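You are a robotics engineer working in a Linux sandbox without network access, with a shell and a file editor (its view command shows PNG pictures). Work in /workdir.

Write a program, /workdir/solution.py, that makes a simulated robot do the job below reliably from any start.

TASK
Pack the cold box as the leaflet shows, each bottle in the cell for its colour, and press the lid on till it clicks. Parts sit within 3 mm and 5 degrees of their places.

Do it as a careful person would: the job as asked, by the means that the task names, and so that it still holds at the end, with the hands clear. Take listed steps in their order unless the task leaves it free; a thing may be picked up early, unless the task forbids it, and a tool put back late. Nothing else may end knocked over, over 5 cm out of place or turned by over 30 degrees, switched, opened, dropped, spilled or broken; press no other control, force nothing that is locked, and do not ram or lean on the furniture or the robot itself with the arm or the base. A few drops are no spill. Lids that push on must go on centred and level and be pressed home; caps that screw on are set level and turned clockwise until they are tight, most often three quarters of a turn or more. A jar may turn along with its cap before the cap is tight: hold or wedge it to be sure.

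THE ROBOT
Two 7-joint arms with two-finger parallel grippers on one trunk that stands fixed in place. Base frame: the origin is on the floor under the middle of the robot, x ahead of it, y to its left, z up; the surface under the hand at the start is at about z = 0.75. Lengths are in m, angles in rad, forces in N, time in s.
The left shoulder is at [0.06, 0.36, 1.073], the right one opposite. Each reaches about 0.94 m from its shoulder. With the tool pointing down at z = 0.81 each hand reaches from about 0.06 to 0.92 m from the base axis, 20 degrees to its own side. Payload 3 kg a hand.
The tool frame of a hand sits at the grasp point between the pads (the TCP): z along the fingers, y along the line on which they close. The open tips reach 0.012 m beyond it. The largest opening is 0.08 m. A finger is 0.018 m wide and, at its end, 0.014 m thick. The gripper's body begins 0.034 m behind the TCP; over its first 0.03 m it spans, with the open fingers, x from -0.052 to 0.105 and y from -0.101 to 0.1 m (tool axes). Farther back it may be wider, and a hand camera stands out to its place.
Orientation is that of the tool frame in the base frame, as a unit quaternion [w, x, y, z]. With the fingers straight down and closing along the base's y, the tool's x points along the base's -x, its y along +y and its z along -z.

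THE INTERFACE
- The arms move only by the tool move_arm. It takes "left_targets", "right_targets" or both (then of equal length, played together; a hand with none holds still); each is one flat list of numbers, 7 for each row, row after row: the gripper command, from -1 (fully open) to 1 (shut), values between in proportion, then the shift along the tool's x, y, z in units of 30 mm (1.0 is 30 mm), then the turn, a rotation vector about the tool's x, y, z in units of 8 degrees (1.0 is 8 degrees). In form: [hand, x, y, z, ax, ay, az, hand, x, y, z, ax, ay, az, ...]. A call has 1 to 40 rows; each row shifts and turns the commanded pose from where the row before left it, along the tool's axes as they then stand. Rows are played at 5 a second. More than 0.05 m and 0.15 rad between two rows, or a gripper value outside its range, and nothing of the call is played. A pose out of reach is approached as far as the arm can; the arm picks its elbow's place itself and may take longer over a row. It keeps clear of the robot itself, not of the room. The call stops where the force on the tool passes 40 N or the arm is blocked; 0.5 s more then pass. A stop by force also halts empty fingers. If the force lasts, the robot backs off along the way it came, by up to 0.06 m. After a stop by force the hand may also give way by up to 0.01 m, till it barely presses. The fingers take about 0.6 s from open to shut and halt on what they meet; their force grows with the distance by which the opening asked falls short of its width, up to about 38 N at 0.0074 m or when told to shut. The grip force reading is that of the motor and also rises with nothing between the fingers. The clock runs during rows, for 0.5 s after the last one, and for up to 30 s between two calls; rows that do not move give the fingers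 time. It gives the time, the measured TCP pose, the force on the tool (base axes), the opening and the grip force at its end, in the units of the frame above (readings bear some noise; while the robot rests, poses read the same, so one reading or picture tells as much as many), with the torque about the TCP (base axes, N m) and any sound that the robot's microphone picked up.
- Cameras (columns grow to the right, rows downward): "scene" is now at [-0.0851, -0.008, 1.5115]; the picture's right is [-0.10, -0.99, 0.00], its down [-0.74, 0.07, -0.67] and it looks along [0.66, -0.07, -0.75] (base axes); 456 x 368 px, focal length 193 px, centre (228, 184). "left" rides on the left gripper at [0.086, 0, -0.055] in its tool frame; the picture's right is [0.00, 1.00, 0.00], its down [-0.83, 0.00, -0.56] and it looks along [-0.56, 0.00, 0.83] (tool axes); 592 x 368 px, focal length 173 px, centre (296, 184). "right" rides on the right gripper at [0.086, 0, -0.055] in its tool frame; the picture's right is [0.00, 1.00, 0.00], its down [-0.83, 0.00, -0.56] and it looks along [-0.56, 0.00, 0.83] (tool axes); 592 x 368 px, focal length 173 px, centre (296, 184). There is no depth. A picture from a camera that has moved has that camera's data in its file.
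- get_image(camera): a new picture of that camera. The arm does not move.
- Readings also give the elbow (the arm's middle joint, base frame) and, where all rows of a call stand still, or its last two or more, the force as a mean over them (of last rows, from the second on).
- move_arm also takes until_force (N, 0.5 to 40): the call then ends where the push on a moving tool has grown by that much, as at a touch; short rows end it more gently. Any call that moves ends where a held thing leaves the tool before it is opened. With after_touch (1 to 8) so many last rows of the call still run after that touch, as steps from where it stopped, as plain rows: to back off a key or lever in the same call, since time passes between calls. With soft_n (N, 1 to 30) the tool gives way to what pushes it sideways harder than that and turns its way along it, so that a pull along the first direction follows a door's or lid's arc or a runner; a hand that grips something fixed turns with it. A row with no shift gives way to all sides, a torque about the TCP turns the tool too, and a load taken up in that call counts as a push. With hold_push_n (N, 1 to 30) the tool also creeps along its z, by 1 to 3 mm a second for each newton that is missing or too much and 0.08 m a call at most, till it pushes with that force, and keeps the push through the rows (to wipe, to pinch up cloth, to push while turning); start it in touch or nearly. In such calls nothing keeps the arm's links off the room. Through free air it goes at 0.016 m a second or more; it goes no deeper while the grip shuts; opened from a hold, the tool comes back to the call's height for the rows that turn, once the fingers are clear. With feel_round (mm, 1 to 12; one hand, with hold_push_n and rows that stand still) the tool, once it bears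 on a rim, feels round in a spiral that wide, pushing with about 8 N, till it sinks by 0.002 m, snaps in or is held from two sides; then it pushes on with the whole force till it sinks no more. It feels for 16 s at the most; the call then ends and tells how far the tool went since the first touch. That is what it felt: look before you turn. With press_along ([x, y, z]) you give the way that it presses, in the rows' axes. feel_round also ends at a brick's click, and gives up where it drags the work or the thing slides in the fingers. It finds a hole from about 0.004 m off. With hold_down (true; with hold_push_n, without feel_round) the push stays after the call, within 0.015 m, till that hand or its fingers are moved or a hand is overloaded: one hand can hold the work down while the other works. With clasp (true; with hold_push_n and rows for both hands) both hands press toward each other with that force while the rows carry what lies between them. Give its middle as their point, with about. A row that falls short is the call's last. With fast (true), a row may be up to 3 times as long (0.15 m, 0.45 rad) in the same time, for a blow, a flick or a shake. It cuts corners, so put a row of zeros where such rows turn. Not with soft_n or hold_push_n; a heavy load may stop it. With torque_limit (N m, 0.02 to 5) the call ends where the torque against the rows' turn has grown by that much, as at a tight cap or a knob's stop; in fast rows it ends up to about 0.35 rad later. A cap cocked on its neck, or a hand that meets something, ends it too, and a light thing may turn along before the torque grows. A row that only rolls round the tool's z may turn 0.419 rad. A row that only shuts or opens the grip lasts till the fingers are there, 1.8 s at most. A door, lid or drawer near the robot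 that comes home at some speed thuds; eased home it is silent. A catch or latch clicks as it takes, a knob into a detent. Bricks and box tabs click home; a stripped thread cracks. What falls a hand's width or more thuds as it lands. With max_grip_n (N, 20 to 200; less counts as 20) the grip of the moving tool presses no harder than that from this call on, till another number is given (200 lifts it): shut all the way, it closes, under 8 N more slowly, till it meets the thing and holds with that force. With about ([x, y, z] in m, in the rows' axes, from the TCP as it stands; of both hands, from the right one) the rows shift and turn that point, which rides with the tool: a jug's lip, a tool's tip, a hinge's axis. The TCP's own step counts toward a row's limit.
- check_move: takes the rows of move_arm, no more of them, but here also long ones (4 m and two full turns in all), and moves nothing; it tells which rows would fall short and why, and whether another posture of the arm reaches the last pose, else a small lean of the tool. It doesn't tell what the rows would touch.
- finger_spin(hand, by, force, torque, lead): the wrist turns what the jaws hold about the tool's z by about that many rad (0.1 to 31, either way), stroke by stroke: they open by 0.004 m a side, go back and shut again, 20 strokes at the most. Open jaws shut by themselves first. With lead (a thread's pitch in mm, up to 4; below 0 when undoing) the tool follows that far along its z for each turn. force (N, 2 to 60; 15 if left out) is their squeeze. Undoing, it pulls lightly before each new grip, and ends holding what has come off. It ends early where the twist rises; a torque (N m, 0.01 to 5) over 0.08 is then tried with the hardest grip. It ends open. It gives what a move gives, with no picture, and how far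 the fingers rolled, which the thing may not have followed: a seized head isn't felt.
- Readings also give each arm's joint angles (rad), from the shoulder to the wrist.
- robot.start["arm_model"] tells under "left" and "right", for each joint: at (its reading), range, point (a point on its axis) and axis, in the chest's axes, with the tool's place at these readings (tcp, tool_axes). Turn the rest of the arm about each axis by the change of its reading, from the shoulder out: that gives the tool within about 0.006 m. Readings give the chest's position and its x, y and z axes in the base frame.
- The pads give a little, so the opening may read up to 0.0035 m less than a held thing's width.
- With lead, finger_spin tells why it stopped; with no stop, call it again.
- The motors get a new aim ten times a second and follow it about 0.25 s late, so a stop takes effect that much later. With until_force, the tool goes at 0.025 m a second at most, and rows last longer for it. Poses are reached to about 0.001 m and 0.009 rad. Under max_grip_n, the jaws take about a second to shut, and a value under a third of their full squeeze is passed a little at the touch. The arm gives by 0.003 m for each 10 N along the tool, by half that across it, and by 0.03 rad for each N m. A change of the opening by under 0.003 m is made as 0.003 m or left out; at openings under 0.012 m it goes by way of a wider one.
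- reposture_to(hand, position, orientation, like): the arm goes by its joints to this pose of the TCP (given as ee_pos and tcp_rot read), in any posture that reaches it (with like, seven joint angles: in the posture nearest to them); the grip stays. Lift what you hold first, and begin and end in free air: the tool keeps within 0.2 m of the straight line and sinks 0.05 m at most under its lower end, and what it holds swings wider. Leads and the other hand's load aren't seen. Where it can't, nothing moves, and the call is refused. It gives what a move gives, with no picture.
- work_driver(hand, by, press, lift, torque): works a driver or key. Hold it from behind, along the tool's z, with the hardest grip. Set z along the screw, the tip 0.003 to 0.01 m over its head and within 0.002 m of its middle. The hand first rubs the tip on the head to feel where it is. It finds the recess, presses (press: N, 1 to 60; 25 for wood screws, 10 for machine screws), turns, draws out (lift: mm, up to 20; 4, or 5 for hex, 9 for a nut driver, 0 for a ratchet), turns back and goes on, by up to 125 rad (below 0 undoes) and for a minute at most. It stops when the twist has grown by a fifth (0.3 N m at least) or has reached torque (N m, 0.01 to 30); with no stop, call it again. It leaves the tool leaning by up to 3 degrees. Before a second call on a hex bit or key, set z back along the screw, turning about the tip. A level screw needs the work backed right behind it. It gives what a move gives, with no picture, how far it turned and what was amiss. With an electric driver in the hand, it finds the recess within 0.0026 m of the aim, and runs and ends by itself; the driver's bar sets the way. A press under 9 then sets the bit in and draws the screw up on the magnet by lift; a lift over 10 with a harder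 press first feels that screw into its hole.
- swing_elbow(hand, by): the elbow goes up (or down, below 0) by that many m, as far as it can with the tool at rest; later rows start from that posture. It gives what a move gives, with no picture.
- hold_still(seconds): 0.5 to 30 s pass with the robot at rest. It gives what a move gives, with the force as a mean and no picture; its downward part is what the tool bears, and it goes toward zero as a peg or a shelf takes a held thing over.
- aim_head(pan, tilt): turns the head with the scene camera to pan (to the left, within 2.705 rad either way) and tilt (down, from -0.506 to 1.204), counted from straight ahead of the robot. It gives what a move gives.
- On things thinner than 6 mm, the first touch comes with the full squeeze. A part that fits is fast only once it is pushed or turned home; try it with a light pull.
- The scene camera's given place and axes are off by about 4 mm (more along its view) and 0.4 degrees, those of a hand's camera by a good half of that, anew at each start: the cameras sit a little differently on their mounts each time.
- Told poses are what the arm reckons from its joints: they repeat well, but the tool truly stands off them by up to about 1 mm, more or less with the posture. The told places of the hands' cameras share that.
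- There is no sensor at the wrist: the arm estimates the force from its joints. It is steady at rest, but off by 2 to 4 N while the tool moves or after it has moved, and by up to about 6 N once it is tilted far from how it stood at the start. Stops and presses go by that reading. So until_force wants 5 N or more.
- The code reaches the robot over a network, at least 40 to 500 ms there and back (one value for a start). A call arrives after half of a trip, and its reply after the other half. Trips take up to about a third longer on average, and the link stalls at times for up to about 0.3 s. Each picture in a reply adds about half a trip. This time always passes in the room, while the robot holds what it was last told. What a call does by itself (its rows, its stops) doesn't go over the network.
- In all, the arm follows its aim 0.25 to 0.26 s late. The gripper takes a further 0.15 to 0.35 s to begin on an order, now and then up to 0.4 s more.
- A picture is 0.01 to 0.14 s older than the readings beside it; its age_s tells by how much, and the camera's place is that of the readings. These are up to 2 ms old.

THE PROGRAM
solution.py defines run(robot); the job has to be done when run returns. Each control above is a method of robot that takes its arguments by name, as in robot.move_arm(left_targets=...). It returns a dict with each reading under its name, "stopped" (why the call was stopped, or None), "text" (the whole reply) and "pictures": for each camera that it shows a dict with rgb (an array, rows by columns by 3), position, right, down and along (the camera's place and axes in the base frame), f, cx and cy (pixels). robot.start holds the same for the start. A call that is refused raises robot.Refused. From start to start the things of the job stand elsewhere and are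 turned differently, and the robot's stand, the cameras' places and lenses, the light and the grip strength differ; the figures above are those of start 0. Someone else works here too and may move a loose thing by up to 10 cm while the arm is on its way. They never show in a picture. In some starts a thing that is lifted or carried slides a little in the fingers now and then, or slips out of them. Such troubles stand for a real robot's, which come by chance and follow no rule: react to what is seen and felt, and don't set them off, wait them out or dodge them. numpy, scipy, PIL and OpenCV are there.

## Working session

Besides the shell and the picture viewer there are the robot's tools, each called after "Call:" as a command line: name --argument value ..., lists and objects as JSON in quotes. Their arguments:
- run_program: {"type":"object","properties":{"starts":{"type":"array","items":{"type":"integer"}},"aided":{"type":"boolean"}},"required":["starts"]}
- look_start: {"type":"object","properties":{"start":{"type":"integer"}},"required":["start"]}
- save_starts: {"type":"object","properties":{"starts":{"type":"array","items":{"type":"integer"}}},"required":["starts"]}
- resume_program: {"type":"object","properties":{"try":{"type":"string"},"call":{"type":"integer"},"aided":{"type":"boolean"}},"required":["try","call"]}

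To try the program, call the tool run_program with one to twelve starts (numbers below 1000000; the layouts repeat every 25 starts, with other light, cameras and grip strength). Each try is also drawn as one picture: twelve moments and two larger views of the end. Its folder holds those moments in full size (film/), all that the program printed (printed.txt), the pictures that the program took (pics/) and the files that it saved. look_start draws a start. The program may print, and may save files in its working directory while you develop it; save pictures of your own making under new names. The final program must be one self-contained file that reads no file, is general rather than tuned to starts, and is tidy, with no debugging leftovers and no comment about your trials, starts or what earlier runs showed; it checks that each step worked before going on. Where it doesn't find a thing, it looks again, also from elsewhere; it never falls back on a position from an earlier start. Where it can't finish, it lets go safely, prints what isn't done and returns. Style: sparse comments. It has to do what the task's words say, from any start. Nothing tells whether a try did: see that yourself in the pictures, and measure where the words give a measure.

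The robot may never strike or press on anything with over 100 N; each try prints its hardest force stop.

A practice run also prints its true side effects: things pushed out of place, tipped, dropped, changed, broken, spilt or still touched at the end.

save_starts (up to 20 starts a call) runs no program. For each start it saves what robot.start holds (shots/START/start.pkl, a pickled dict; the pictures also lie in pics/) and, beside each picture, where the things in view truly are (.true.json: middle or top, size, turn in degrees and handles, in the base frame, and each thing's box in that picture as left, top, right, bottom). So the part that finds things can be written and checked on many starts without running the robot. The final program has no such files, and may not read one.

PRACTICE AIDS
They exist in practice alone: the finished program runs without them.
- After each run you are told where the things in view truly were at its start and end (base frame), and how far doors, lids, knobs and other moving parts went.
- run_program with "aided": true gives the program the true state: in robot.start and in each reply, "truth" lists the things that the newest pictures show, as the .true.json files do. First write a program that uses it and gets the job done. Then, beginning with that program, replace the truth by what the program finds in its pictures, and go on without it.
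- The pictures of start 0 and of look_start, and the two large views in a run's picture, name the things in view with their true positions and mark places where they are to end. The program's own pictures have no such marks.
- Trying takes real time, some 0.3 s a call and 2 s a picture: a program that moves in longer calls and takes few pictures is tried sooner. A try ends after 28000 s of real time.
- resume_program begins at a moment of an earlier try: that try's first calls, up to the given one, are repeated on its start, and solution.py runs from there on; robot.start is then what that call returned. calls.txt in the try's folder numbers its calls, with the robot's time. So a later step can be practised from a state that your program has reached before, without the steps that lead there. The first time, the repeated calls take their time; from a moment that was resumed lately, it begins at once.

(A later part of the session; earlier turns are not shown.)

```bash
cd /workdir; sed -n 378,442p solution.py; echo .......; sed -n 720,1150p solution.py
```

```text
    return np.array([block(-0.0105, 0.0105, s * (w + y0), s * (w + y1), z0, z1) for s in (1, -1)
                     for y0, y1, z0, z1 in ((0, 0.015, -0.012, 0.012), (0.005, 0.027, -0.04, -0.008))])


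class Arm:
    def __init__(self, robot, side):
        self.robot, self.side = robot, side
        self.sign = 1 if side == 'left' else -1
        start = robot.start
        model = start['arm_model'][side]
        chest = pose(start['chest position'], np.array(start['chest axes'], float).T)
        self.zero, self.range = np.array(model['at']), np.array(model['range'])
        self.points = carry(chest, model['point'])
        self.axes = unit(np.array(model['axis']) @ chest[:3, :3].T)
        self.tool = chest @ pose(model['tcp'], np.array(model['tool_axes']).T)
        self.shoulder = self.points[0]
        self.keep_out = Thing('arm', flat(*self.shoulder * (1, -1, 1), -PARKED * self.sign))
        self.shunned = []
        self.camera = Camera(side)
        self.heard = ''
        self.read(start)
        self.aim, self.doubt = self.at, SCATTER
        self.width = WIDE
        self.load = self.grips = self.hold = self.origin = None
        self.parked = False

    def read(self, reply):
        w, x, y, z = reply[self.side + '_tcp_rot']
        self.at = pose(reply[self.side + '_ee_pos'], Rotation.from_quat([x, y, z, w]).as_matrix())
        self.joints = np.array(reply[self.side + '_joint angles'])
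        self.force = np.array(reply[self.side + '_ft_force'])
        self.opening = reply[self.side + '_opening']
        self.reply = reply
        self.heard += str(reply.get('heard', ''))

    def chain(self, q):
        """Tool axes and place, joint points and joint axes for rows of joint angles."""
        R, p = np.tile(np.eye(3), (len(q), 1, 1)), np.zeros((len(q), 3))
        points, axes = [], []
        for i in range(7):
            points.append(R @ self.points[i] + p)
            axes.append(R @ self.axes[i])
            R = R @ turn((q[:, i:i + 1] - self.zero[i]) * self.axes[i])
            p = points[-1] - R @ self.points[i]
        return R @ self.tool[:3, :3], R @ self.tool[:3, 3] + p, np.stack(points, 1), np.stack(axes, 1)

    def bearing(self, position):
        d = np.asarray(position) - self.shoulder
        return np.arctan2(d[..., 1], d[..., 0])

    def split(self, T):
        """The lean of tool poses, and their heading as the wrist gets there."""
        lean = swing_to(-T[..., :3, 2])
        centre = self.bearing(T[..., :3, 3]) + self.sign * self.range[6].mean()
        return lean, centre + wrap(yaw_of(turn(-lean) @ T[..., :3, :3] @ DOWN) - centre)

    def solve(self, poses):
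        """Joint angles for tool poses with the elbow up, and how awkward each is (inf: out of reach)."""
        poses = np.array(poses)
        bearing = self.bearing(poses[:, :3, 3])
        q = np.tile([0, 0.5, 0, 1.7, 0, 0.95, 0.0], (len(poses), 1))
        q[:, 0] = -self.sign * bearing
        q[:, 6] = self.sign * (self.split(poses)[1] - bearing)
        free = [0, 1, 3, 4, 5, 6]
        for _ in range(16):
.......
        table[:, [0, -1]] = 0
        spots = np.clip(trials.astype(np.float32) @ moves + last / 2 + 0.5, 0, last).astype(int)
        scores = table.ravel()[rows + spots].sum(1) - 0.7 * (trials ** 2).sum(1)
        best = trials[np.argsort(-scores)[:kept]]
        steps = random.normal(size=(1200 // kept, *best.shape)) * np.minimum(0.5, 0.5 * blur / sizes)
        trials = np.vstack([best, *(best + steps)])
    return best[0] @ ways


class Fit:
    """Fits a shape's pose to the edges in some views, from a guess and its spread (in the shape's axes).

    Given the pose as each view alone shows it (apart), it also fits the mount of the views' camera.
    """

    def __init__(self, shape, guess, spread, views, others=(), jitter=0.0004, apart=None, pivot=None):
        self.shape, self.guess, self.views, self.apart = shape, guess, views, apart
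        self.pivot = shape.middle if pivot is None else pivot
        self.others = solid(others)
        sigma = [*spread, *(MOUNT_SPREAD if apart else [0] * 6)]
        for view in views:
            known = view.camera.known or apart
            sigma += [jitter] * 3 + [2 * jitter] * 3 if known else MOUNT_SPREAD
        sigma = np.array(sigma + [shape.stoutness]) + 1e-7
        self.x = np.zeros(len(sigma))
        if apart:
            self.x[12:-1] = np.concatenate([untwist(inv(v.told) @ guess @ inv(T) @ v.eye) for v, T in zip(views, apart)])
        else:
            self.search(sigma)
        for reach in (2.5, 2, 1.5, 1.5):
            H, g, hits = np.diag(sigma ** -2), -self.x / sigma ** 2, dict.fromkeys(views, np.zeros((2, 0)))
            for view, pixels, normals, J in self.samples():
                offset, strength = view.find_edges(pixels, normals, reach, self.shape.greys)
                weight = ramp(strength, 2, 14) / (1 + (offset / (0.3 * reach)) ** 2) / 0.6 ** 2
                H += J.T @ (J * weight[:, None])
                g += J.T @ (weight * offset)
                hits[view] = np.array([ramp(strength, 2.5, 6), worth(strength)]) * ramp(np.abs(offset), 1.0, 0.6)
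            self.x += np.linalg.solve(H, g)
        self.at, self.moved, self.mount = self.placed(), self.x[:6], twist(self.x[6:12])
        self.doubt = np.sqrt(np.diag(np.linalg.inv(H)))[:6]
        self.matches = [found.sum() / (len(found) + 5) for found, _ in hits.values()]
        hits = np.hstack([np.zeros((2, 0)), *hits.values()])
        self.count = hits.shape[1]
        self.match = hits[0].sum() / (self.count + 5)
        self.merit = hits[1].sum() - 0.3 * self.count - 0.5 * np.sum((self.moved / sigma[:6]) ** 2)

    def placed(self):
        centre = pose(self.pivot)
        return self.guess @ centre @ twist(self.x[:6]) @ inv(centre)

    def samples(self):
        """For each view: edge pixels, their normals, and how the unknowns move them along these."""
        at = self.placed()
        for k, view in enumerate(self.views):
            own = slice(12 + 6 * k, 18 + 6 * k)
            eye = (view.told if self.apart else view.eye) @ twist(self.x[6:12] + self.x[own])
            points, pixels, normals = visible_edges(view, eye, self.shape, at, self.others)
            if len(points) > 3:
                local = inv(eye) @ at
                seen = carry(local, points)
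                a = np.c_[normals, -(normals * seen[:, :2]).sum(1) / seen[:, 2]] * view.f / seen[:, 2:]
                J = np.zeros((len(points), len(self.x)))
                J[:, :3] = a @ (inv(eye) @ self.guess)[:3, :3]
                J[:, 3:6] = np.cross(points - self.pivot, a @ local[:3, :3])
                J[:, 6:12] = J[:, own] = -np.c_[a, np.cross(seen, a)]
                J[:, -1] = (a @ local[:3, :3] * self.shape.outward(points)).sum(1)
                yield view, pixels + self.x[-1] * J[:, -1:] * normals, normals, J

    def search(self, sigma):
        samples = list(self.samples())
        if samples:
            effects = np.vstack([J for *_, J in samples]) * sigma
            reach = int(np.clip(3 * np.percentile(np.linalg.norm(effects, axis=1), 80), 4, 30))
            slopes = [view.slopes(pixels, normals, reach, self.shape.greys) for view, pixels, normals, _ in samples]
            edges = np.vstack([peak * worth(slope[:, 1:-1]) for slope, peak in slopes])
            thin = len(edges) // 300 + 1
            self.x += sigma * best_shift(edges[::thin], effects[::thin])


def best_fit(shape, guesses, spread, views, others=(), **options):
    return max((Fit(shape, guess, spread, views, others, **options) for guess in guesses), key=lambda f: f.merit)


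class Plane:
    """A level grid of cells, for finding things by their look from above."""

    def __init__(self, frame, x0, x1, y0, y1, cell):
        self.frame, self.cell = frame, cell
        self.x, self.y = np.meshgrid(np.arange(x0, x1, cell), np.arange(y0, y1, cell))

    def points(self, z):
        return carry(self.frame, np.stack([self.x, self.y, np.full_like(self.x, z)], -1))

    def match(self, layer, spots, yaw):
        """For each cell, the layer's mean over the spots when they are turned by yaw and put there."""
        cells = np.round(np.asarray(spots)[:, :2] @ turn([0, 0, yaw])[:2, :2].T / self.cell).astype(int)
        half = np.abs(cells).max(0)
        kernel = np.zeros(2 * half[::-1] + 1, np.float32)
        np.add.at(kernel, (cells[:, 1] + half[1], cells[:, 0] + half[0]), 1 / len(cells))
        return cv2.filter2D(layer.astype(np.float32), -1, kernel, borderType=cv2.BORDER_CONSTANT)

    def peaks(self, scores, yaws, z, count, apart):
        """The best poses in a stack of scores, one layer for each yaw."""
        scores, found = np.array(scores), []
        for _ in range(count):
            k, i, j = np.unravel_index(scores.argmax(), scores.shape)
            found.append((scores[k, i, j], self.frame @ flat(self.x[i, j], self.y[i, j], z, yaws[k])))
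            near = np.hypot(self.x - self.x[i, j], self.y - self.y[i, j]) < apart
            for m in np.flatnonzero(np.abs(wrap(np.array(yaws) - yaws[k])) < 0.15):
                scores[m][near] = -9
        return found


def patch(x0, x1, y0, y1, step=0.01):
    return np.array(list(itertools.product(np.arange(x0, x1 + 1e-6, step), np.arange(y0, y1 + 1e-6, step))))


def find_board(views, table):
    """Likely places of the box, from the colours of the packing board and of what stands on it."""
    plane = Plane(np.eye(4), -0.2, 1.5, -1.2, 1.4, 0.008)
    maps = [view.colours() for view in views]

    def layer(colour, z):
        pixels = [view.project(plane.points(table + BOARD_THICK + z)) for view in views]
        shows = sum(View.sample(m[colour], p) for m, p in zip(maps, pixels))
        return shows / (sum(View.sample(v.usable, p) for v, p in zip(views, pixels)) + 0.5)

    x0, x1, y0, y1 = BOARD_SPAN
    packs = [(x, y + d) for name, x, y, _ in HOLDERS if name == 'ice pack' for d in np.linspace(-0.04, 0.04, 9)]
    beyond = np.vstack([patch(x0, x1, y0 - 0.035, y0 - 0.015), patch(x1 + 0.015, x1 + 0.06, y0, y1)])
    wood, blue, white = layer('wood', 0), layer('blue', 0.075) + layer('blue', 0.045), layer('white', 0.075)
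    terms = [(wood, patch(x0 + 0.1, x1 - 0.01, y0 + 0.01, -0.08), 1.0), (wood, beyond, -1.0), (blue, packs, 0.5),
             (blue, np.array(packs) + (0, 0.11), -0.25), (layer('orange', 0.075), [HOLDERS[-1][1:3]], 0.2),
             (white - layer('wood', 0.075), patch(-0.125, 0.125, -0.06, 0.06), 0.7)]
    yaws = np.radians(np.arange(-180, 1, 2.5))
    scores = [sum(w * plane.match(image, spots, yaw) for image, spots, w in terms) for yaw in yaws]
    return plane.peaks(scores, yaws, table + BOARD_THICK, 3, 0.03)


# ---------------------------------------------------------------- getting about

SIGHT = np.arccos(EYE[2, 2])


def clearance(poses, points, things):
    return gap(np.vstack([carry(T, points) for T in poses]), things)


def arm_clearance(arm, poses, things):
    """How far the forearm and wrist stay from the things; -1 where a pose is out of reach."""
    q, cost = arm.solve(poses)
    if not np.isfinite(cost).all():
        return -1
    middles, radii = arm.links(q)
    return gap(middles, things + [arm.keep_out], radii)


def find_route(arm, start, goal, points, things):
    """Stops that lead the hand, given as points with its load, to the goal: above loose things where it can."""
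    ends = [(T[:3, 3], arm_clearance(arm, [T], things)) for T in (start, goal)]
    marginal = [place for place, room in ends if room == -1]
    end_rooms = [(T, clearance([T], points, things) - 0.001) for T in (start, goal)]
    arm_room = min([0.02] + [room - 0.003 for _, room in ends if room > -1])

    def room_due(T):
        """Close by an end, and straight over it, the hand may be as near to things as it is there."""
        return min(0.02, *(room + max(0, np.abs(T - end)[:2].max() - 0.01) / 3 for end, room in end_rooms))

    def lifted(T, level):
        return raised(T, max(0, TABLE + level - carry(T, points)[:, 2].min()))

    def eased(T, by):
        out = (T[:3, 3] - arm.shoulder) * (1, 1, 0)
        return shifted(T, unit(out) * np.clip(0.48 - np.linalg.norm(out), -by, by))

    routes = [(-1 if np.allclose(start[:2], goal[:2], atol=0.02) else 6, [goal])]
    for by, level in itertools.product((0, 0.08, 0.2), (0.075, 0.115, 0.15, 0.2, 0.27, 0.34)):
        a, b = lifted(start, level), lifted(goal, level)
        a2, b2, cost = eased(a, by), eased(b, by), 5 * by + (3 * level if level > 0.1 else 3)
        routes.append((cost, [a, a2, b2, b, goal]))
        routes.append((cost + 0.5, [a, a2, pose(a2[:3, 3], b[:3, :3]), b2, b, goal]))
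        routes.append((cost + 0.6, [a, a2, pose(b2[:3, 3], a[:3, :3]), b2, b, goal]))
        if by:
            routes += [(cost + 1, [a, a2, b2, goal]), (cost + 1.1, [a2, b2, b, goal]), (cost + 2, [a2, b2, goal])]
    best = (np.inf, None)
    for cost, route in sorted(routes, key=lambda r: r[0]):
        if cost >= best[0]:
            break
        stops = [b for a, b in zip([start] + route, route) if not np.allclose(a, b, atol=1e-3)] or [goal]
        poses = [T for a, b in zip([start] + stops, stops) for T in arm.between(a, b, 0.02)]
        inner = [T for T in poses[::-2] if all(np.linalg.norm(T[:3, 3] - place) > 0.04 for place in marginal)]
        spare = arm_clearance(arm, inner, things) if inner else arm_room
        if spare >= min(arm_room, 0.004):
            rooms = gaps(np.vstack([carry(T, points) for T in poses]), things).reshape(len(poses), -1).min(1)
            due = np.array([room_due(T) for T in poses])
            cost += 200 * max(0, *(due - rooms)) + 100 * max(0, arm_room - spare)
            if (rooms >= np.minimum(due, 0.006)).all() and cost < best[0]:
                best = (cost, stops)
    return best[1]


def viewpoints(arm, target, distance, heading, slant):
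    """Tool poses whose camera sees the target about so, the best first. Slant is counted from above."""
    poses, costs = [], []
    for aside, steeper, farther, under in itertools.product(
            (0, 0.3, -0.3, 0.6, -0.6, 1.0, -1.0, 1.5, -1.5), (0, 0.2, -0.2, -0.45), (1, 1.2, 1.5), (0, 0.2, 0.4)):
        angle = slant - steeper
        sight = turn([0, 0, heading + aside]) @ (np.sin(angle), 0, -np.cos(angle))
        pitch = angle - SIGHT + under
        axes = tool_axes(heading + aside, pitch)
        poses.append(pose(target - distance * farther * sight - axes @ EYE[:3, 3], axes))
        costs.append((aside / 0.6) ** 2 + (steeper / 0.3) ** 2 + ((farther - 1) / 0.25) ** 2 + (pitch / 0.5) ** 2
                     + (under / 0.6) ** 2)
    costs = np.array(costs) + arm.solve(poses)[1]
    return [poses[k] for k in np.argsort(costs) if np.isfinite(costs[k])]


# ---------------------------------------------------------------- choosing grips

class Grips:
    """How a kind of part may be taken: its width there, and the TCP's offsets and heights with their costs.

    Settling is how far it shifts and pitches in the closing fingers. Taken at a skew, it swings into line with them.
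    Where the fingers come from the side, they may stay back a little.
    """

    def __init__(self, width, offsets, heights, leans, spins=2, drops=(0,), gape=0.007, give=0.004, settling=(0, 0),
                 skews=(0,), backs=()):
        self.width, self.drops, self.gape, self.settling = width, drops, gape, settling
        self.least, self.skews = max(width - give, 0.4 * width), np.radians(skews)
        self.spins = [flat(0, 0, 0, 2 * np.pi * k / spins) for k in range(spins)]
        self.styles = [(pose((side * x, 0, z), tool_axes(0, np.radians(way * lean))) @ pose((0, 0, -back)),
                        x_cost + z_cost + min((lean / 35) ** 2, lean / 30) + (back / 0.007) ** 2)
                       for x, x_cost in offsets for side in ((1, -1) if x else (1,)) for z, z_cost in heights
                       for lean in leans for way in ((1, -1) if lean else (1,))
                       for back in ((0, *backs) if lean > 30 else (0,))]

    def holds(self, opening):
        return self.least < opening < self.width + 0.003


GRIPS = {
    'long divider': Grips(0.003, [(0, 0), (0.045, 1.5)], [(0.052, 0), (0.055, 0.3), (0.058, 1.0)],
                          (0, 8, 16, 24), drops=(0.028,)),
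    'short divider': Grips(0.003, [(0, 0), (0.018, 0.8), (0.027, 1.2)], [(0.052, 0), (0.055, 0.3), (0.058, 1.0)],
                           (0, 10, 20, 30), drops=(0.019,)),
    'ice pack': Grips(0.020, [(0, 0), (0.018, 0.4), (0.03, 1.0)], [(0.0795, 0), (0.082, 0.2)],
                      (0, 10, 20, 30, 40), drops=(0, 0.003, 0.006), settling=(0.0012, 0.025)),
    'logger': Grips(0.0146, [(0, 0), (0.003, 0.1)], [(0.082, 0), (0.085, 0.2)], (0, 12, 24, 36, 50, 63, 76, 90), 24,
                    drops=(0, 0.004, 0.008), settling=(0.0005, 0.008), backs=(0.004, 0.007, 0.01)),
    'bottle': Grips(0.0294, [(0, 0)], [(0.0865, 0)], (0, 12, 24, 36, 45, 54, 63, 72, 81, 90), 24,
                    drops=(0, 0.004), gape=0.009, settling=(0.0015, 0.03), backs=(0.004, 0.007)),
    'lid': Grips(0.0252, [(0, 0), (0.015, 0.3), (0.028, 1.0)], [(0.0655, 0), (0.068, 0.2)], (0, 10, 20, 30, 40, 48),
                 gape=0.018, give=0.015, settling=(0.001, 0.012), skews=(0, 18, -18, 34, -34)),
}
BY_THE_BODY = Grips(0.0424, [(0, 0)], [(0.05, 0), (0.04, 0.1), (0.03, 0.4)], (45, 54, 63, 72, 81, 90), 24,
                    gape=0.007, settling=(0.002, 0.04), backs=(0.004, 0.008))
LET_GO = 0.0035
HOVER = 0.055


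class Plan:
    """One carry: the arm, the tool's pose on the part, the part's spin at the pick, and where it is to go."""

    def __init__(self, thing, arm, grips, style, spin, target, drop, cost):
        self.thing, self.arm, self.grips, self.style, self.spin = thing, arm, grips, style, spin
        self.target, self.drop, self.cost = target, drop, cost
        self.hold = None

    def grasp(self):
        return self.thing.at @ self.spin @ self.style

    def face(self, grasp):
        """Keeps the hand's heading as in this grasp, after a round thing was measured anew."""
        if isinstance(self.thing.shape, Round):
            self.spin = flat(0, 0, 0, yaw_of(inv(self.thing.at) @ grasp @ inv(self.style)))


def roomiest(grasp, points, things):
    """The grasp, or one slightly off it where that makes room for the hand."""
    changes = np.array(list(itertools.product([0], (0, 2, -2), [0], (0, 25, -25), (0, 35, -35), [0]))) / 1000
    rooms = np.minimum(0.0015, [clearance([grasp @ twist(change)], points, things) for change in changes])
    return grasp @ twist(changes[np.argmax(rooms - 1e-4 * np.count_nonzero(changes, axis=1))])


def plan_carry(thing, targets, arms, things, limit=np.inf, grips=None):
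    """The easiest way to take the thing to one of the targets, given as (pose, cost); or None."""
    grips = grips or GRIPS[thing.kind]
    others = [t for t in things if t is not thing]
    wide, narrow = hand_points(grips.width + 2 * grips.gape), hand_points(grips.width + 2 * LET_GO)
    styles = np.array([s for s, _ in grips.styles])
    spins = np.array(grips.spins)
    places = np.array([T @ spin for T, _ in targets for spin in spins])
    place_costs = np.repeat([c for _, c in targets], len(spins))

    def easiest(arm, poses, costs, points, among, least, drops, rise):
        best = (np.inf, None, 0)
        for k in np.argsort(costs):
            if costs[k] >= best[0]:
                break
            for drop in drops:
                T = raised(poses[k], drop)
                room = clearance([T], points, among)
                if room > least:
                    room = min(room, clearance([raised(T, h) for h in (0.012, 0.03, 0.06)], points, among))
                cost = costs[k] + 70 * (drop - drops[0]) + 100 * max(0, 0.006 - room)
                if room > least and cost < best[0]:
                    room = arm_clearance(arm, [T, raised(T, rise)], among)
                    cost += 100 * max(0, 0.015 - room) + (arm_clearance(arm, [raised(T, 0.1)], []) < 0)
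                    if room > -0.008 and cost < best[0]:
                        best = (cost, k, drop)
        return best

    def swings_freely(spin):
        return gap(carry(thing.at @ spin, thing.shape.hull), [t for t in others if t.kind != 'board']) > 0.006

    turns = np.array([[spin @ pose(style[:3, 3]) @ flat(0, 0, 0, skew) @ pose(-style[:3, 3])
                       for skew in grips.skews for spin in spins] for style in styles])
    skews = np.repeat(np.abs(grips.skews), len(spins))
    picks, puts = thing.at @ turns @ styles[:, None], places[None] @ styles[:, None]
    options = []
    for arm in arms:
        pick_costs = arm.effort(picks) + 4 * skews
        usable = np.isfinite(pick_costs).any(1)
        put_costs = np.full(puts.shape[:2], np.inf)
        put_costs[usable] = arm.effort(puts[usable]) + place_costs
        options += [(cost + pick_costs[i].min() + put_costs[i].min(), i, arm, pick_costs[i], put_costs[i])
                    for i, (_, cost) in enumerate(grips.styles)]
    plan = None
    for bound, i, arm, pick_costs, put_costs in sorted(options, key=lambda o: o[0]):
        if bound >= limit:
            break
        pick_costs[[k for k in np.flatnonzero(skews) if pick_costs[k] < limit and not swings_freely(turns[i, k])]] = np.inf
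        pick_cost, j, _ = easiest(arm, picks[i], pick_costs, wide, things, 0.002, (0,), HOVER)
        if j is not None:
            put_cost, k, drop = easiest(arm, puts[i], put_costs, narrow, others, 0.0012, grips.drops, 0.085)
            cost = grips.styles[i][1] + pick_cost + put_cost
            if cost < limit:
                plan, limit = Plan(thing, arm, grips, styles[i], turns[i, j], places[k], drop, cost), cost
    return plan


EDGES = [pose(SHAPES['ice pack'].middle, turn([0, k * np.pi / 2, 0]) @ turn([0, 0, m * np.pi]))
         for k in range(4) for m in range(2)]


def half_across(edge):
    return np.abs(edge[:3, 2]) @ np.ptp(SHAPES['ice pack'].hull, axis=0) / 2


class Scoop:
    """A way to take a fallen ice pack by an edge: pinched at an angle, it swings into line as it is lifted.

    The edge is a frame at the pack's middle, with z pointing out through that edge and y out of the upper face.
    """

    grips = GRIPS['ice pack']

    def __init__(self, thing, edge, offset, pitch, heading, attack, depth):
        reach, pinch = half_across(edge) - 0.005, (0.015 + depth * np.sin(attack)) / np.cos(attack) + 0.005
        corner, rolled = edge @ pose((offset, -0.005, reach)), 0.005 * attack
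        in_line = edge @ pose((offset, 0, reach), tool_axes(heading, pitch)) @ pose((0, 0, depth - 0.012))
        self.bite = corner @ pose(axes=turn([-attack, 0, 0])) @ pose((0, pinch / 2 - 0.01, 0)) @ inv(corner) @ in_line
        self.style, self.depth = shifted(in_line, rolled * edge[:3, 2]), max(0.001, depth - rolled)
        self.thing, self.attack, self.width = thing, attack, min(WIDE, pinch + (0.006 if attack else 0.012))
        self.cost = (attack / 0.9) ** 2 + 0.01 / self.depth + (offset / 0.035) ** 2 + (pitch / 0.8) ** 2
        self.arm = self.target = self.hold = None

    def grasp(self):
        return self.thing.at @ self.bite

    def approach(self):
        return [self.grasp() @ pose((0, 0, -back)) for back in np.linspace(0.045, 0, 12)]

    def is_free(self, things, others):
        points, way = hand_points(self.width), self.approach()[::-2]
        return (clearance(way[:1], points, others) > 0.0015 and clearance(way, points, things) > 0.001
                and clearance([raised(way[0], h) for h in (0.02, 0.05, 0.08)], points, others) > 0.0015)


def plan_scoop(pack, holders, arms, things):
    """The easiest scoop that stands the pack in one of the holders, upright or else on its side; or None."""
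    others = [t for t in things if t is not pack]
    places = np.array([T @ pose(half_across(top) * UP) @ inv(top) for T in holders for top in EDGES]).reshape(-1, 4, 4)
    place_costs = np.where(np.abs(places[:, 2, 0]) < 0.5, 0, 3 if abs(pack.at[2, 0]) < 0.9 else np.inf)
    edges = [edge for edge in EDGES if (pack.at @ edge)[2, 1] > -0.3 and (pack.at @ edge)[2, 2] > -0.5]
    scoops = []
    for grip in itertools.product(edges, np.linspace(-0.03, 0.03, 5), np.radians((0, 25, -25, 48, -48)), (0, np.pi)):
        for attack in np.radians((0, 15, 30, 45, 57, 68)):
            tried = (Scoop(pack, *grip, attack, depth) for depth in (0.02, 0.016, 0.012, 0.009, 0.007))
            scoops += itertools.islice((s for s in tried if s.is_free(things, others)), 1)
    options = []
    for arm in arms if scoops else []:
        for scoop, cost in zip(scoops, arm.effort(np.array([s.grasp() for s in scoops]))):
            options.append((scoop.cost + cost, scoop, arm))
    best, limit = None, np.inf
    for cost, scoop, arm in sorted(options, key=lambda o: o[0]):
        if cost < limit and arm_clearance(arm, scoop.approach()[::5] + [raised(scoop.grasp(), 0.08)], others) > 0:
            puts = places @ scoop.style
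            lever = np.linalg.norm((puts[:, :3, 3] - places[:, :3] @ (*pack.shape.middle, 1))[:, :2], axis=1)
            for total, place, put in zip(cost + place_costs + arm.effort(puts) + 0.3 * lever / scoop.depth, places, puts):
                if (total < limit and clearance([put], hand_points(0.034), others) > 0.004
                        and arm_clearance(arm, [put, raised(put, 0.05)], others) > 0):
                    best, limit, scoop.arm, scoop.target = scoop, total, arm, place
    return best

# ---------------------------------------------------------------- finding things

def in_sight(view, points, things):
    """The pixels of points, and which of them are in the picture with none of the things in the way."""
    pixels = view.project(points)
    seen = View.sample(view.usable, pixels) > 0.99
    for thing in solid(things):
        if seen.any():
            seen[seen] = ~hidden(view.eye[:3, 3], points[seen], thing.solids(), -0.001)
    return pixels, seen


def shows_colour(view, thing, at, others):
    """How much of what the view has of a bottle, were it there, is in its colour. Other things pass."""
    if thing.kind != 'bottle':
        return 1.0
    pixels, seen = in_sight(view, carry(at, BOTTLE_CORE[BOTTLE_CORE[:, 2] > 0.06]), others)
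    return View.sample(view.colours(pale=0.85)[thing.colour], pixels)[seen].mean() if seen.any() else 1.0


def calibrate(box, views, things):
    """Learns a hand camera's mount from its views of the box, and returns the fit of the box."""
    camera = views[0].camera
    camera.mount, camera.known = np.eye(4), False
    spread = (0.008, 0.008, 0.003, 0.002, 0.002, 0.015)
```

```bash
cd /workdir; sed -n 1150,1640p solution.py
```

```text
    spread = (0.008, 0.008, 0.003, 0.002, 0.002, 0.015)
    guess = max((Fit(box.shape, box.at, spread, [v], things) for v in views), key=lambda f: f.match).at
    apart = []
    for view in views:
        fit = best_fit(box.shape, [guess, box.at], spread, [view], things)
        apart.append(fit.at @ inv(view.eye @ twist(fit.x[12:18]) @ inv(view.eye) @ fit.at) @ fit.at)
    guess = flat(*guess[:2, 3], TABLE + BOARD_THICK, yaw_of(guess))
    for height in (0.02, 0.0006):
        fit = Fit(box.shape, guess, (0.01, 0.01, height, 0.001, 0.001, 0.03), views, things, apart=apart)
        camera.mount, apart = fit.mount, [fit.at] * len(views)
        if abs(fit.moved[2]) > 0.006:
            break
    camera.known = True
    learn_white(camera, box, views)
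    return fit


def learn_white(camera, box, views):
    """Takes the camera's colour cast from the white box."""
    rim = np.vstack([np.linspace(a, b, 20) for a, b in outline(0.122, 0.0545, RIM)])
    shades = []
    for view in views:
        pixels, seen = in_sight(view, carry(box.at, rim), [])
        shades += [s for s in View.sample(view.rgb, pixels)[seen] if s.min() > 25 and s.max() < 245]
    if len(shades) > 10:
        white = np.median(shades / np.mean(shades, axis=1, keepdims=True), axis=0)
        camera.gains = np.clip(1 / white, 0.75, 1.3).astype(np.float32)


def edge_picture(view, slack):
    """For each of eight directions, where the picture has an edge that runs so, give or take some pixels."""
    smooth = cv2.GaussianBlur(view.rgb, (0, 0), 0.7)
    gx, gy = (cv2.Sobel(smooth, -1, *order, scale=1 / 8) for order in ((1, 0), (0, 1)))
    xx, yy, xy = (gx * gx).sum(2), (gy * gy).sum(2), (gx * gy).sum(2)
    strength = ramp(np.hypot(xx - yy, 2 * xy) ** 0.25, 1.0, 2.4) * view.usable
    runs = np.arctan2(2 * xy, xx - yy) / 2 + np.pi / 2
    layers = [strength * ramp(np.abs(wrap(2 * (runs - k * np.pi / 8))) / 2, 0.4, 0.25) for k in range(8)]
    layers = np.stack([cv2.GaussianBlur(cv2.dilate(layer.astype(np.float32), np.ones((slack, slack))), (0, 0), 1.2)
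                       for layer in layers], 2)
    return layers - 0.7 * layers.mean(2, keepdims=True)


def search_edges(lines, face, colour, plane, z, yaws, views, count, allowed):
    """The places on the plane where the views best show these lines, and this colour at the face's points."""
    lines = np.array(lines, float)
    pieces = np.maximum(1, np.linalg.norm(lines[:, 1] - lines[:, 0], axis=1) // 0.04).astype(int)
    points = np.vstack([np.linspace(a, b, 2 * n + 1)[1::2] for (a, b), n in zip(lines, pieces)])
    ways = np.repeat(unit(lines[:, 1] - lines[:, 0]), pieces, axis=0)
    cells = plane.points(z)[allowed]
    total, shown, coloured, looked = np.zeros((4, len(yaws), len(cells)))
    for view in views:
        picture, tint, eye = edge_picture(view, 5), view.colours()[colour], inv(view.eye)
        origins = carry(eye, cells).astype(np.float32)[:, None]
        for k, yaw in enumerate(yaws):
            axes = (eye @ plane.frame @ flat(0, 0, 0, yaw))[:3, :3].T
            local = origins + (np.vstack([points, face]) @ axes).astype(np.float32)
            col, row = np.moveaxis(np.clip(view.pixels(local), 0, view.size - 1).astype(int), -1, 0)
            n, along = len(points), (ways @ axes).astype(np.float32)
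            run = along[:, :2] * local[:, :n, 2:] - local[:, :n, :2] * along[:, 2:]
            layer = np.round(np.arctan2(run[..., 1], run[..., 0]) * 8 / np.pi).astype(int) % 8
            total[k] += picture[row[:, :n], col[:, :n], layer].mean(1)
            shown[k] += view.usable[row[:, :n], col[:, :n]].mean(1)
            coloured[k] += tint[row[:, n:], col[:, n:]].mean(1)
            looked[k] += view.usable[row[:, n:], col[:, n:]].mean(1)
    scores = np.full((len(yaws), *allowed.shape), -9.0)
    scores[:, allowed] = total / (shown + 0.5) + 0.6 * coloured / (looked + 0.5)
    return [T for _, T in plane.peaks(scores, yaws, z, count, 0.025)]


def find_leaflet(board, views, things):
    plane, shape = Plane(board.at, -0.6, 0.7, 0.1, 0.45, 0.012), SHAPES['leaflet']
    face = carry(SLANT, np.insert(patch(-0.19, 0.19, -0.14, 0.14, 0.093), 2, 0, axis=1))
    guesses = search_edges(shape.lines, face, 'white', plane, -BOARD_THICK, np.radians(np.arange(-24, 25, 4)), views, 4,
                           np.ones(plane.x.shape, bool))
    return best_fit(shape, guesses, (0.012, 0.012, 0.002, 0.015, 0.003, 0.04), views, things)


# Where the leaflet's two bottle steps draw the left, middle and right bottle: across and up the sheet.
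DRAWN_ROWS = ((1, ((-0.065, -0.016), (-0.0515, -0.019), (-0.038, -0.022))),
              (-1, ((0.0345, -0.023), (0.048, -0.026), (0.061, -0.029))))


def read_leaflet(leaflet, view):
    """The bottles as (column, row, colour) in the leaflet's order; None where that isn't clear."""
    maps, cells = view.colours(pale=0.8), []
    spot, shifts = patch(-0.003, 0.003, -0.005, 0.005, 0.001), patch(-0.005, 0.005, -0.005, 0.005, 0.001)
    for row, drawn in DRAWN_ROWS:
        points = shifts[:, None, None] + np.array(drawn)[:, None] + spot
        pixels = view.project(carry(leaflet.at @ SLANT, np.insert(points, 2, 0, axis=3)))
        shares = np.stack([View.sample(maps[c], pixels).mean(2) for c in FLAVOURS], 2)
        ranked = np.sort(shares, axis=2)
        lead = ranked[..., -1] - ranked[..., -2]
        best = lead.sum(1).argmax()
        if lead[best].min() < 0.3:
            return None
        cells += [(column, row, FLAVOURS[k]) for column, k in zip((-1, 0, 1), shares[best].argmax(1))]
    return cells


def find_lid(board, views, things):
    plane = Plane(board.at, -0.55, 0.55, -0.25, 0.2, 0.008)
    allowed = (np.abs(plane.x) > 0.19) | (np.abs(plane.y) > 0.12)
    for view in views:
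        allowed &= View.sample(view.usable, view.project(plane.points(LID_BODY))) > 0
    if not allowed.any():
        return None
    lines = outline(0.1342, 0.0666, LID_BODY) + outline(0.1342, 0.0666, 0) + outline(0.0444, 0.0126, LID_TOP)
    face = np.insert(patch(-0.11, 0.11, -0.045, 0.045, 0.044), 2, LID_BODY, axis=1)
    guesses = search_edges(lines, face, 'white', plane, 0, np.radians(np.arange(0, 180, 5)), views, 5, allowed)
    return best_fit(SHAPES['lid'], guesses, (0.01, 0.01, 0.004, 0.03, 0.03, 0.08), views, things)


def support(board, point):
    """The height of the box's floor, the board or the table at a point, in the box frame."""
    x, y, _ = np.moveaxis(carry(inv(board.at), point), -1, 0)
    x0, x1, y0, y1 = BOARD_SPAN
    in_box, on_board = (np.abs(x) < 0.118) & (np.abs(y) < 0.0505), (x > x0) & (x < x1) & (y > y0) & (y < y1)
    return np.select([in_box, on_board], [FLOOR, 0], -BOARD_THICK)


def levelled(T):
    """The same pose of a round thing, spun so that its y axis is level."""
    axis = T[:3, 2]
    return pose(T[:3, 3], turn([0, 0, np.arctan2(axis[1], axis[0])]) @ turn([0, tilt_of(T), 0]))


BOTTLE_CORE = np.array([(0, 0, z) for z in (0.008, 0.025, 0.045, 0.062, 0.075, 0.086)]
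                       + [(r * np.cos(a), r * np.sin(a), z) for r, z in ((0.015, 0.01), (0.015, 0.055), (0.009, 0.085))
                          for a in np.arange(4) * np.pi / 2])


def colour_volumes(plane, heights, views, things):
    """For each bottle colour, how well all views agree that a cell is filled with it."""
    points = np.stack([plane.points(z) for z in heights]).reshape(-1, 3)
    maps = [view.colours() for view in views]
    pixels = [view.project(points) for view in views]
    votes = {c: np.array([View.sample(m[c], p) for m, p in zip(maps, pixels)]) for c in (*FLAVOURS, 'white')}
    coloured = sum(votes[c] for c in FLAVOURS)
    likely = coloured.sum(0) > 0.9
    seen = np.zeros(coloured.shape, bool)
    seen[:, likely] = [in_sight(view, points[likely], things)[1] for view in views]
    volumes = {}
    for colour in FLAVOURS:
        weight = seen * np.clip(1 - 0.7 * (coloured - votes[colour]) - 0.4 * votes['white'], 0, 1)
        volumes[colour] = ((weight * votes[colour]).sum(0) / (weight.sum(0) + 0.4)).reshape(len(heights), *plane.x.shape)
    return volumes


def find_bottles(board, views, things, wanted):
    """Bottles of the wanted colours that stand, lean or lie among the other things, the clearest first."""
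    plane = Plane(board.at, -0.6, 0.7, -0.27, 0.25, 0.006)
    heights = np.arange(-0.006, 0.1, plane.cell)
    volumes = colour_volumes(plane, heights, views, things)
    stances = [np.eye(3)] + [turn([0, 0, yaw]) @ turn([0, tilt, 0]) for tilt in np.radians((25, 38, 50, 63, 76, 90))
                             for yaw in np.arange(24) * np.pi / 12]
    shape, corner = SHAPES['bottle'], np.array([plane.x[0, 0], plane.y[0, 0], heights[0]])
    cells = np.stack(np.meshgrid(heights, plane.y[:, 0], plane.x[0], indexing='ij')[::-1], -1)
    wanted, found = list(wanted), []

    def candidates(colour):
        volume, props = volumes[colour], solid(things + found)
        rows, cols = np.nonzero(volume[2:10].max(0) > 0.4)
        spots = np.c_[plane.x[rows, cols], plane.y[rows, cols], np.zeros(len(rows))]
        options = []
        for axes in stances if len(spots) else []:
            feet = spots - axes @ shape.middle
            feet[:, 2] = support(board, carry(board.at, feet * 0.5 + spots * 0.5)) + 0.0211 * np.hypot(*axes[:2, 2])
            index = np.round((feet[:, None] + BOTTLE_CORE @ axes.T - corner) / plane.cell).astype(int)[..., ::-1]
            scores = volume[tuple(np.moveaxis(np.clip(index, 0, np.array(volume.shape) - 1), -1, 0))].mean(1)
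            if 0.1 < axes[2, 2] < 1:
                cap_room = gaps(carry(board.at, feet + 0.08 * axes[:, 2]), props)
                scores *= 1 - 0.4 * ramp(np.abs(cap_room - 0.018), 0.007, 0.014)
            options.append((scores.max(), board.at @ pose(feet[scores.argmax()], axes)))
        return sorted(options, key=lambda o: -o[0])

    while wanted:
        colour, options = max(((c, candidates(c)) for c in set(wanted)), key=lambda o: o[1][0][0] if o[1] else 0)
        if not options or options[0][0] < 0.38:
            break
        middle, guesses = carry(options[0][1], shape.middle), []
        for score, T in options:
            if (score > 0.7 * options[0][0] and np.linalg.norm(carry(T, shape.middle) - middle) < 0.045
                    and all(T[:3, 2] @ other[:3, 2] < 0.96 for other in guesses)):
                guesses.append(T)
        fit = None
        for guess in guesses[:8]:
            other = fit_bottle(guess, board, views, things + found, 0.005)
            fit = other if fit is None or other.merit > fit.merit else fit
            if fit.match > 0.8:
                break
        bottle = Thing('bottle', fit.at, colour)
        local = carry(inv(inv(board.at) @ fit.at), cells) - shape.middle
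        for volume in volumes.values():
            volume[(np.hypot(local[..., 0], local[..., 1]) < 0.026) & (np.abs(local[..., 2]) < 0.052)] = 0
        if fit.match > 0.4:
            found.append(bottle)
            wanted.remove(colour)
    return found


def fit_bottle(guess, board, views, things, spread):
    """Fits a loose bottle, which stands on the board or the table unless it clearly lies or leans on something."""
    shape = SHAPES['bottle']
    if tilt_of(guess) > 0.15:
        fit = Fit(shape, guess, (spread, spread, spread, 25 * spread, 25 * spread, 0), views, things)
        if tilt_of(fit.at) > 0.2:
            room = gaps(carry(fit.at, shape.hull), solid(things))
            unsteady = max(abs(room[shape.hull[:, 2] < 0.03].min()), abs(room[shape.hull[:, 2] > 0.045].min()))
            fit.merit -= 0.2 * fit.count * ramp(unsteady, 0.004, 0.014)
            fit.at = levelled(fit.at)
            return fit
        guess = fit.at
    x, y, _ = carry(inv(board.at), carry(guess, shape.middle))
    standing = board.at @ flat(x, y, support(board, guess[:3, 3]))
    return Fit(shape, standing, (spread, spread, 0.001, 0.01, 0.01, 0), views, things)


def silhouette_search(shape, middle, views, masks, things):
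    """The pose near a point in which the shape's bounding block covers most of the colour and little else."""
    random, half = np.random.default_rng(0), np.ptp(shape.hull, axis=0) / 2
    sheaves = []
    for view, mask in zip(views, masks):
        eye = view.eye[:3, 3]
        across = np.linalg.svd((middle - eye)[None])[2][1:]
        spots = middle + 0.03 * unit(eye - middle) + patch(-0.075, 0.075, -0.075, 0.075, 0.003 + half.min() / 8) @ across
        pixels, seen = in_sight(view, spots, things)
        votes = View.sample(mask, pixels)
        counted = (votes > 0) | (votes < 0) & seen
        sheaves.append((eye, (spots - eye)[counted].astype(np.float32), votes[counted]))

    def score(places, axes):
        total = 0
        for eye, rays, votes in sheaves:
            start = np.einsum('nij,ni->nj', axes, eye - places).astype(np.float32)[..., None]
            slow = 1 / (axes.transpose(0, 2, 1).astype(np.float32) @ rays.T + 1e-9)
            cross, depth = -start * slow, half[:, None].astype(np.float32) * np.abs(slow)
            total = total + ((cross - depth).max(1) < (cross + depth).min(1)) @ votes
        return total

    places, axes = middle + 0.012 * random.normal(size=(900, 3)), Rotation.random(900, random_state=0).as_matrix()
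    for size, kept in zip(np.geomspace(1, 0.08, 12), np.geomspace(30, 1, 12).astype(int)):
        best = np.tile(np.argsort(-score(places, axes))[:kept], 240 // kept)
        steps = size * random.normal(size=(len(best), 6)) * (np.arange(len(best)) >= kept)[:, None]
        places, axes = places[best] + 0.009 * steps[:, :3], axes[best] @ turn(0.25 * steps[:, 3:])
    return pose(places[0], axes[0]) @ pose(-shape.middle)


def find_fallen(thing, board, views, things):
    """The fit of an ice pack, a bottle or the logger that may have come to rest in any way; or None."""
    shape, masks = thing.shape, []
    for view in views:
        maps = view.colours()
        masks.append(2 * cv2.morphologyEx(maps[thing.colour], cv2.MORPH_CLOSE, np.ones((3, 3))) - view.usable)
        if thing.kind == 'bottle':
            masks[-1] += 0.7 * maps['white']
        for twin in (t for t in things if t.name == thing.name):
            pixels, seen = in_sight(view, carry(twin.at, shape.hull), [t for t in things if t is not twin])
            if seen.any():
                cv2.fillConvexPoly(masks[-1], cv2.convexHull(pixels[seen].round().astype(np.int32)), 0)
    plane, heights = Plane(board.at, -0.6, 0.7, -0.27, 0.25, 0.006), np.arange(0, 0.15, 0.006)
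    points = np.stack([plane.points(z) for z in heights])
    votes = np.array([View.sample(mask, view.project(points)) for view, mask in zip(views, masks)])
    likely = np.maximum(votes, 0).sum(0) > 1.2
    votes = votes[:, likely] * [in_sight(view, points[likely], things)[1] for view in views]
    volume = np.zeros(likely.shape)
    volume[likely] = np.maximum(0, votes.sum(0) / (np.abs(votes).sum(0) + 0.7)) ** 3
    volume = gaussian_filter(volume, 3, mode='constant')
    if not volume.any():
        return None
    T = silhouette_search(shape, points.reshape(-1, 3)[volume.argmax()], views, masks, things)
    quarters = (0, 2) if isinstance(shape, Round) else (0, 1)
    guesses = [T @ pose(shape.middle, turn([0, k * np.pi / 2, 0])) @ pose(-shape.middle) for k in quarters]
    fit = best_fit(shape, guesses, (0.004, 0.004, 0.005, 0.08, 0.08, 0.06), views, things)
    fit = Fit(shape, fit.at, (0.002, 0.002, 0.002, 0.03, 0.03, 0.03), views, things)
    if isinstance(shape, Round):
        fit.at = levelled(fit.at)
    elif fit.at[2, 2] < 0:
        fit.at = fit.at @ EDGES[4] @ inv(EDGES[0])
    return fit

# ---------------------------------------------------------------- the workplace

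# Places on the board to look at: x, y, distance, heading and slant.
BOTTLE_SIGHTS = [(0.2, -0.06, 0.3, 1.1, 0.3), (0.3, 0, 0.38, 1.57, 0.6), (0.42, -0.05, 0.3, 2.4, 0.35),
                 (0.3, 0.07, 0.28, 1.57, 0.1)]
FURTHER_SIGHTS = [[(0.5, 0, 0.3, 1.57, 0.2), (0.35, -0.15, 0.28, 2.6, 0.1), (0.1, -0.1, 0.3, 2.6, 0.3)],
                  [(-0.1, -0.1, 0.32, 1.57, 0.3), (-0.3, -0.05, 0.32, 2.6, 0.4), (-0.25, 0, 0.35, 1.57, 0.6)]]
LID_SIGHTS = [[(-0.31, -0.06, 0.3, 1.7, 0.45), (-0.31, -0.06, 0.28, 2.8, 0.45)],
              [(-0.25, -0.06, 0.4, 2.2, 0.7), (-0.25, -0.06, 0.4, 1.4, 0.4)],
              [(0.3, -0.05, 0.4, 1.57, 0.4), (0.2, -0.05, 0.4, 2.4, 0.4)]]


class Bench:
    """What the robot knows of the things in front of it, and how it moves and looks among them."""

    def __init__(self, robot):
        self.robot = robot
        self.arms = [Arm(robot, side) for side in ('left', 'right')]
        self.head = Camera('scene')
        self.things = []
        self.box = self.board = self.backdrop = self.leaflet = None

    def others(self, *left_out):
        return [t for t in self.things if t not in left_out]

    def place_of(self, x, y, z=0.0, yaw=0.0):
        return self.board.at @ flat(x, y, z, yaw)

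    def nearest_arm(self, point):
        return min(self.arms, key=lambda arm: abs(np.linalg.norm((point - arm.shoulder)[:2]) - 0.5))

    def route(self, arm, goal):
        points = hand_points(arm.width)
        if arm.load:
            points = np.vstack([points, carry(arm.hold, arm.load.shape.hull)])
        return find_route(arm, arm.aim, goal, points, self.others(arm.load))

    def follow(self, arm, stops, again=True):
        """Travels along a route, with the other arm out of the way. If the joints stray, it starts afresh."""
        for other in self.arms:
            if other is not arm and not other.parked:
                self.park(other)
        arm.parked, goal = False, stops[-1]
        stopped = arm.move(*stops)
        if not stopped and arm.short_of(goal, 0.004):
            stopped = arm.move(goal)
        if not stopped and (arm.short_of(goal) or arm.is_flipped()):
            stopped = OUT_OF_REACH
        if stopped == OUT_OF_REACH:
            if arm.is_contorted():
                self.park(arm)
                if again:
                    return self.travel(arm, goal, again=False)
            arm.shunned.append(goal)
        if stopped:
            raise Trouble(f'the {arm.side} hand did not get through ({stopped})')

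    def travel(self, arm, goal, again=True):
        stops = self.route(arm, goal)
        if stops is None:
            arm.shunned.append(goal)
            raise Trouble(f'no free way for the {arm.side} hand')
        self.follow(arm, stops, again)

    def park(self, arm):
        for way, out in ((PARKED, 0.38), (PARKED + 0.15, 0.42), (PARKED, 0.44), (PARKED, 0.38)):
            home = arm.home(way, out)
            stops = None if arm.is_flipped() else self.route(arm, home)
            arm.parked = bool(stops) and not arm.move(*stops)
            if arm.is_contorted():
                arm.parked = arm.straighten()
            if arm.parked:
                return
            arm.move(shifted(arm.aim, 0.03 * unit(home[:3, 3] - arm.aim[:3, 3]) + 0.02 * UP), until_force=10)
        raise Trouble(f'the {arm.side} hand does not get out of the way')

    def snap(self, arm):
        view = View(self.robot.get_image(camera=arm.side)['pictures'][arm.side], arm.camera, arm.opening)
        return view

    def look(self, arm, point, distance, heading, slant):
        """A list with a view of the point, or an empty one where the arm has no way to look there."""
        if arm.is_contorted():
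            self.park(arm)
        points, tried = hand_points(arm.width), 0
        for T in viewpoints(arm, point, distance, heading, slant):
            if clearance([T], points, self.things) > 0.035 and arm_clearance(arm, [T], self.things) > 0.035:
                stops, tried = self.route(arm, T), tried + 1
                if stops:
                    self.follow(arm, stops)
                    return [self.snap(arm)]
                if tried > 6:
                    break
        return []

    def look_round(self, sights, arm=None):
        """Views of places on the board, each given as x, y, distance, heading and slant."""
        views = []
        for x, y, distance, heading, slant in sights:
            point = self.place_of(x, y, 0.04)[:3, 3]
            arm = arm or self.nearest_arm(point)
            self.get_ready(arm)
            views += self.look(arm, point, distance, yaw_of(self.board.at) + heading, slant)
        return views

    def start_views(self):
        pictures = self.robot.start['pictures']
        return [View(pictures['scene'], self.head)] + [View(pictures[a.side], a.camera, a.opening) for a in self.arms]

    def locate_board(self):
        views = self.start_views()
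        for pan in (0.0, 0.5, -0.5, 1.0, None):
            (score, guess), *_ = find_board(views, TABLE)
            fit = Fit(SHAPES['box'], guess, (0.012, 0.012, 0.001, 0, 0, 0.025), views)
            if score > 1.2:
                self.box, self.board, self.backdrop = (Thing(k, fit.at) for k in ('box', 'board', 'backdrop'))
                self.things = [self.box, self.board, self.backdrop]
                return
            if pan is not None:
                for arm in self.arms:
                    if not arm.parked:
                        self.park(arm)
                self.robot.aim_head(pan=pan, tilt=0.75)
                views.append(View(self.robot.get_image(camera='scene')['pictures']['scene'], self.head))
        raise Trouble('the box is not in sight')

    def get_ready(self, arm):
        """Calibrates the arm's camera on the box, unless that is done. Returns the views that it took."""
        views = []
        middle = self.box.middle()
        for sights in (((-0.8, 0.24, 0.5), (0, 0.34, 0.5), (0.8, 0.24, 0.5)), ((0.4, 0.3, 0.3), (-0.4, 0.3, 0.7))):
            if arm.camera.known:
                break
            for aside, distance, slant in sights:
                views += self.look(arm, middle, distance, arm.bearing(middle) + aside, slant)
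            if len(views) > 1:
                fit = calibrate(self.box, views, self.others(self.box))
                arm.camera.known = fit.match > 0.6
                if arm.camera.known:
                    self.box.at = fit.at
        if not arm.camera.known:
            raise Trouble(f'the {arm.side} camera does not make out the box')
        return views

    def survey(self):
        """Finds everything, and returns the leaflet's cells for the bottles."""
        self.locate_board()
        unseen = Thing('leaflet', self.place_of(0.35, 0.18))
        self.things.append(unseen)
        arm = self.nearest_arm(self.place_of(0.3, 0)[:3, 3])
        views = self.get_ready(arm)
        self.board.at = self.backdrop.at = self.box.at
        self.things += [Thing(kind, self.place_of(x, y, 0, yaw)) for kind, x, y, yaw in HOLDERS]
        views += self.look_round(BOTTLE_SIGHTS, arm)
        self.things.remove(unseen)
        cells = self.study_leaflet(arm, views)
        self.seek_bottles([colour for *_, colour in cells], views)
        self.seek_lid()
        return cells

    def study_leaflet(self, arm, views):
        for distance, aside in ((0.2, 0), (0.17, 0.3), (0.25, -0.3)):
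            fit = find_leaflet(self.board, views, self.others(self.leaflet))
            self.leaflet = self.leaflet or Thing('leaflet', fit.at)
            self.leaflet.at, self.things = fit.at, self.others(self.leaflet) + [self.leaflet]
            steps = carry(fit.at @ SLANT, (0, -0.02, 0))
            for view in self.look(arm, steps, distance, yaw_of(fit.at) + np.pi / 2 + aside, 0.85):
                views.append(view)
                self.leaflet.at = Fit(self.leaflet.shape, fit.at, (0.004, 0.004, 0.003, 0.02, 0.003, 0.02), views[-4:],
                                      self.others(self.leaflet)).at
                cells = read_leaflet(self.leaflet, view)
                if cells:
                    return cells
        raise Trouble('the leaflet cannot be read')

    def loose(self, name):
        return [t for t in self.things if name in (t.name, t.kind) and not t.packed]

    def seek_bottles(self, wanted, views):
        """Finds the loose bottles, looking from more places while one of the wanted colours is missing."""
        views = list(views)
        for sights in ([], *FURTHER_SIGHTS):
            views += self.look_round(sights)
            self.things = self.others(*self.loose('bottle'))
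            self.things += find_bottles(self.board, views, self.things, wanted)
            missing = list(wanted)
            for bottle in self.loose('bottle'):
                missing.remove(bottle.colour)
            if all([self.pick_out(Thing('bottle', None, colour), views) for colour in missing]):
                return

    def pick_out(self, thing, views):
        """Adds a missing thing to those that are known, if the views show it."""
        fit = find_fallen(thing, self.board, views, self.things)
        if fit is None or fit.match < 0.7 or fit.count < 60:
            return False
        thing.at = fit.at
        self.things.append(thing)
        return True

    def seek_fallen(self, kind, count, views):
        """Finds the loose ice packs or the logger, looking from more places while one is missing."""
        views = list(views)
        for sights in ([], BOTTLE_SIGHTS, *FURTHER_SIGHTS):
            views += self.look_round(sights)
            for part in self.loose(kind):
                fit = Fit(part.shape, part.at, (0.002, 0.002, 0.001, 0.02, 0.02, 0.02), views, self.others(part))
                if fit.count > 40 and fit.match < 0.7:
                    self.things.remove(part)
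            if all([self.pick_out(Thing(kind, None), views) for _ in range(count - len(self.loose(kind)))]):
                return
```

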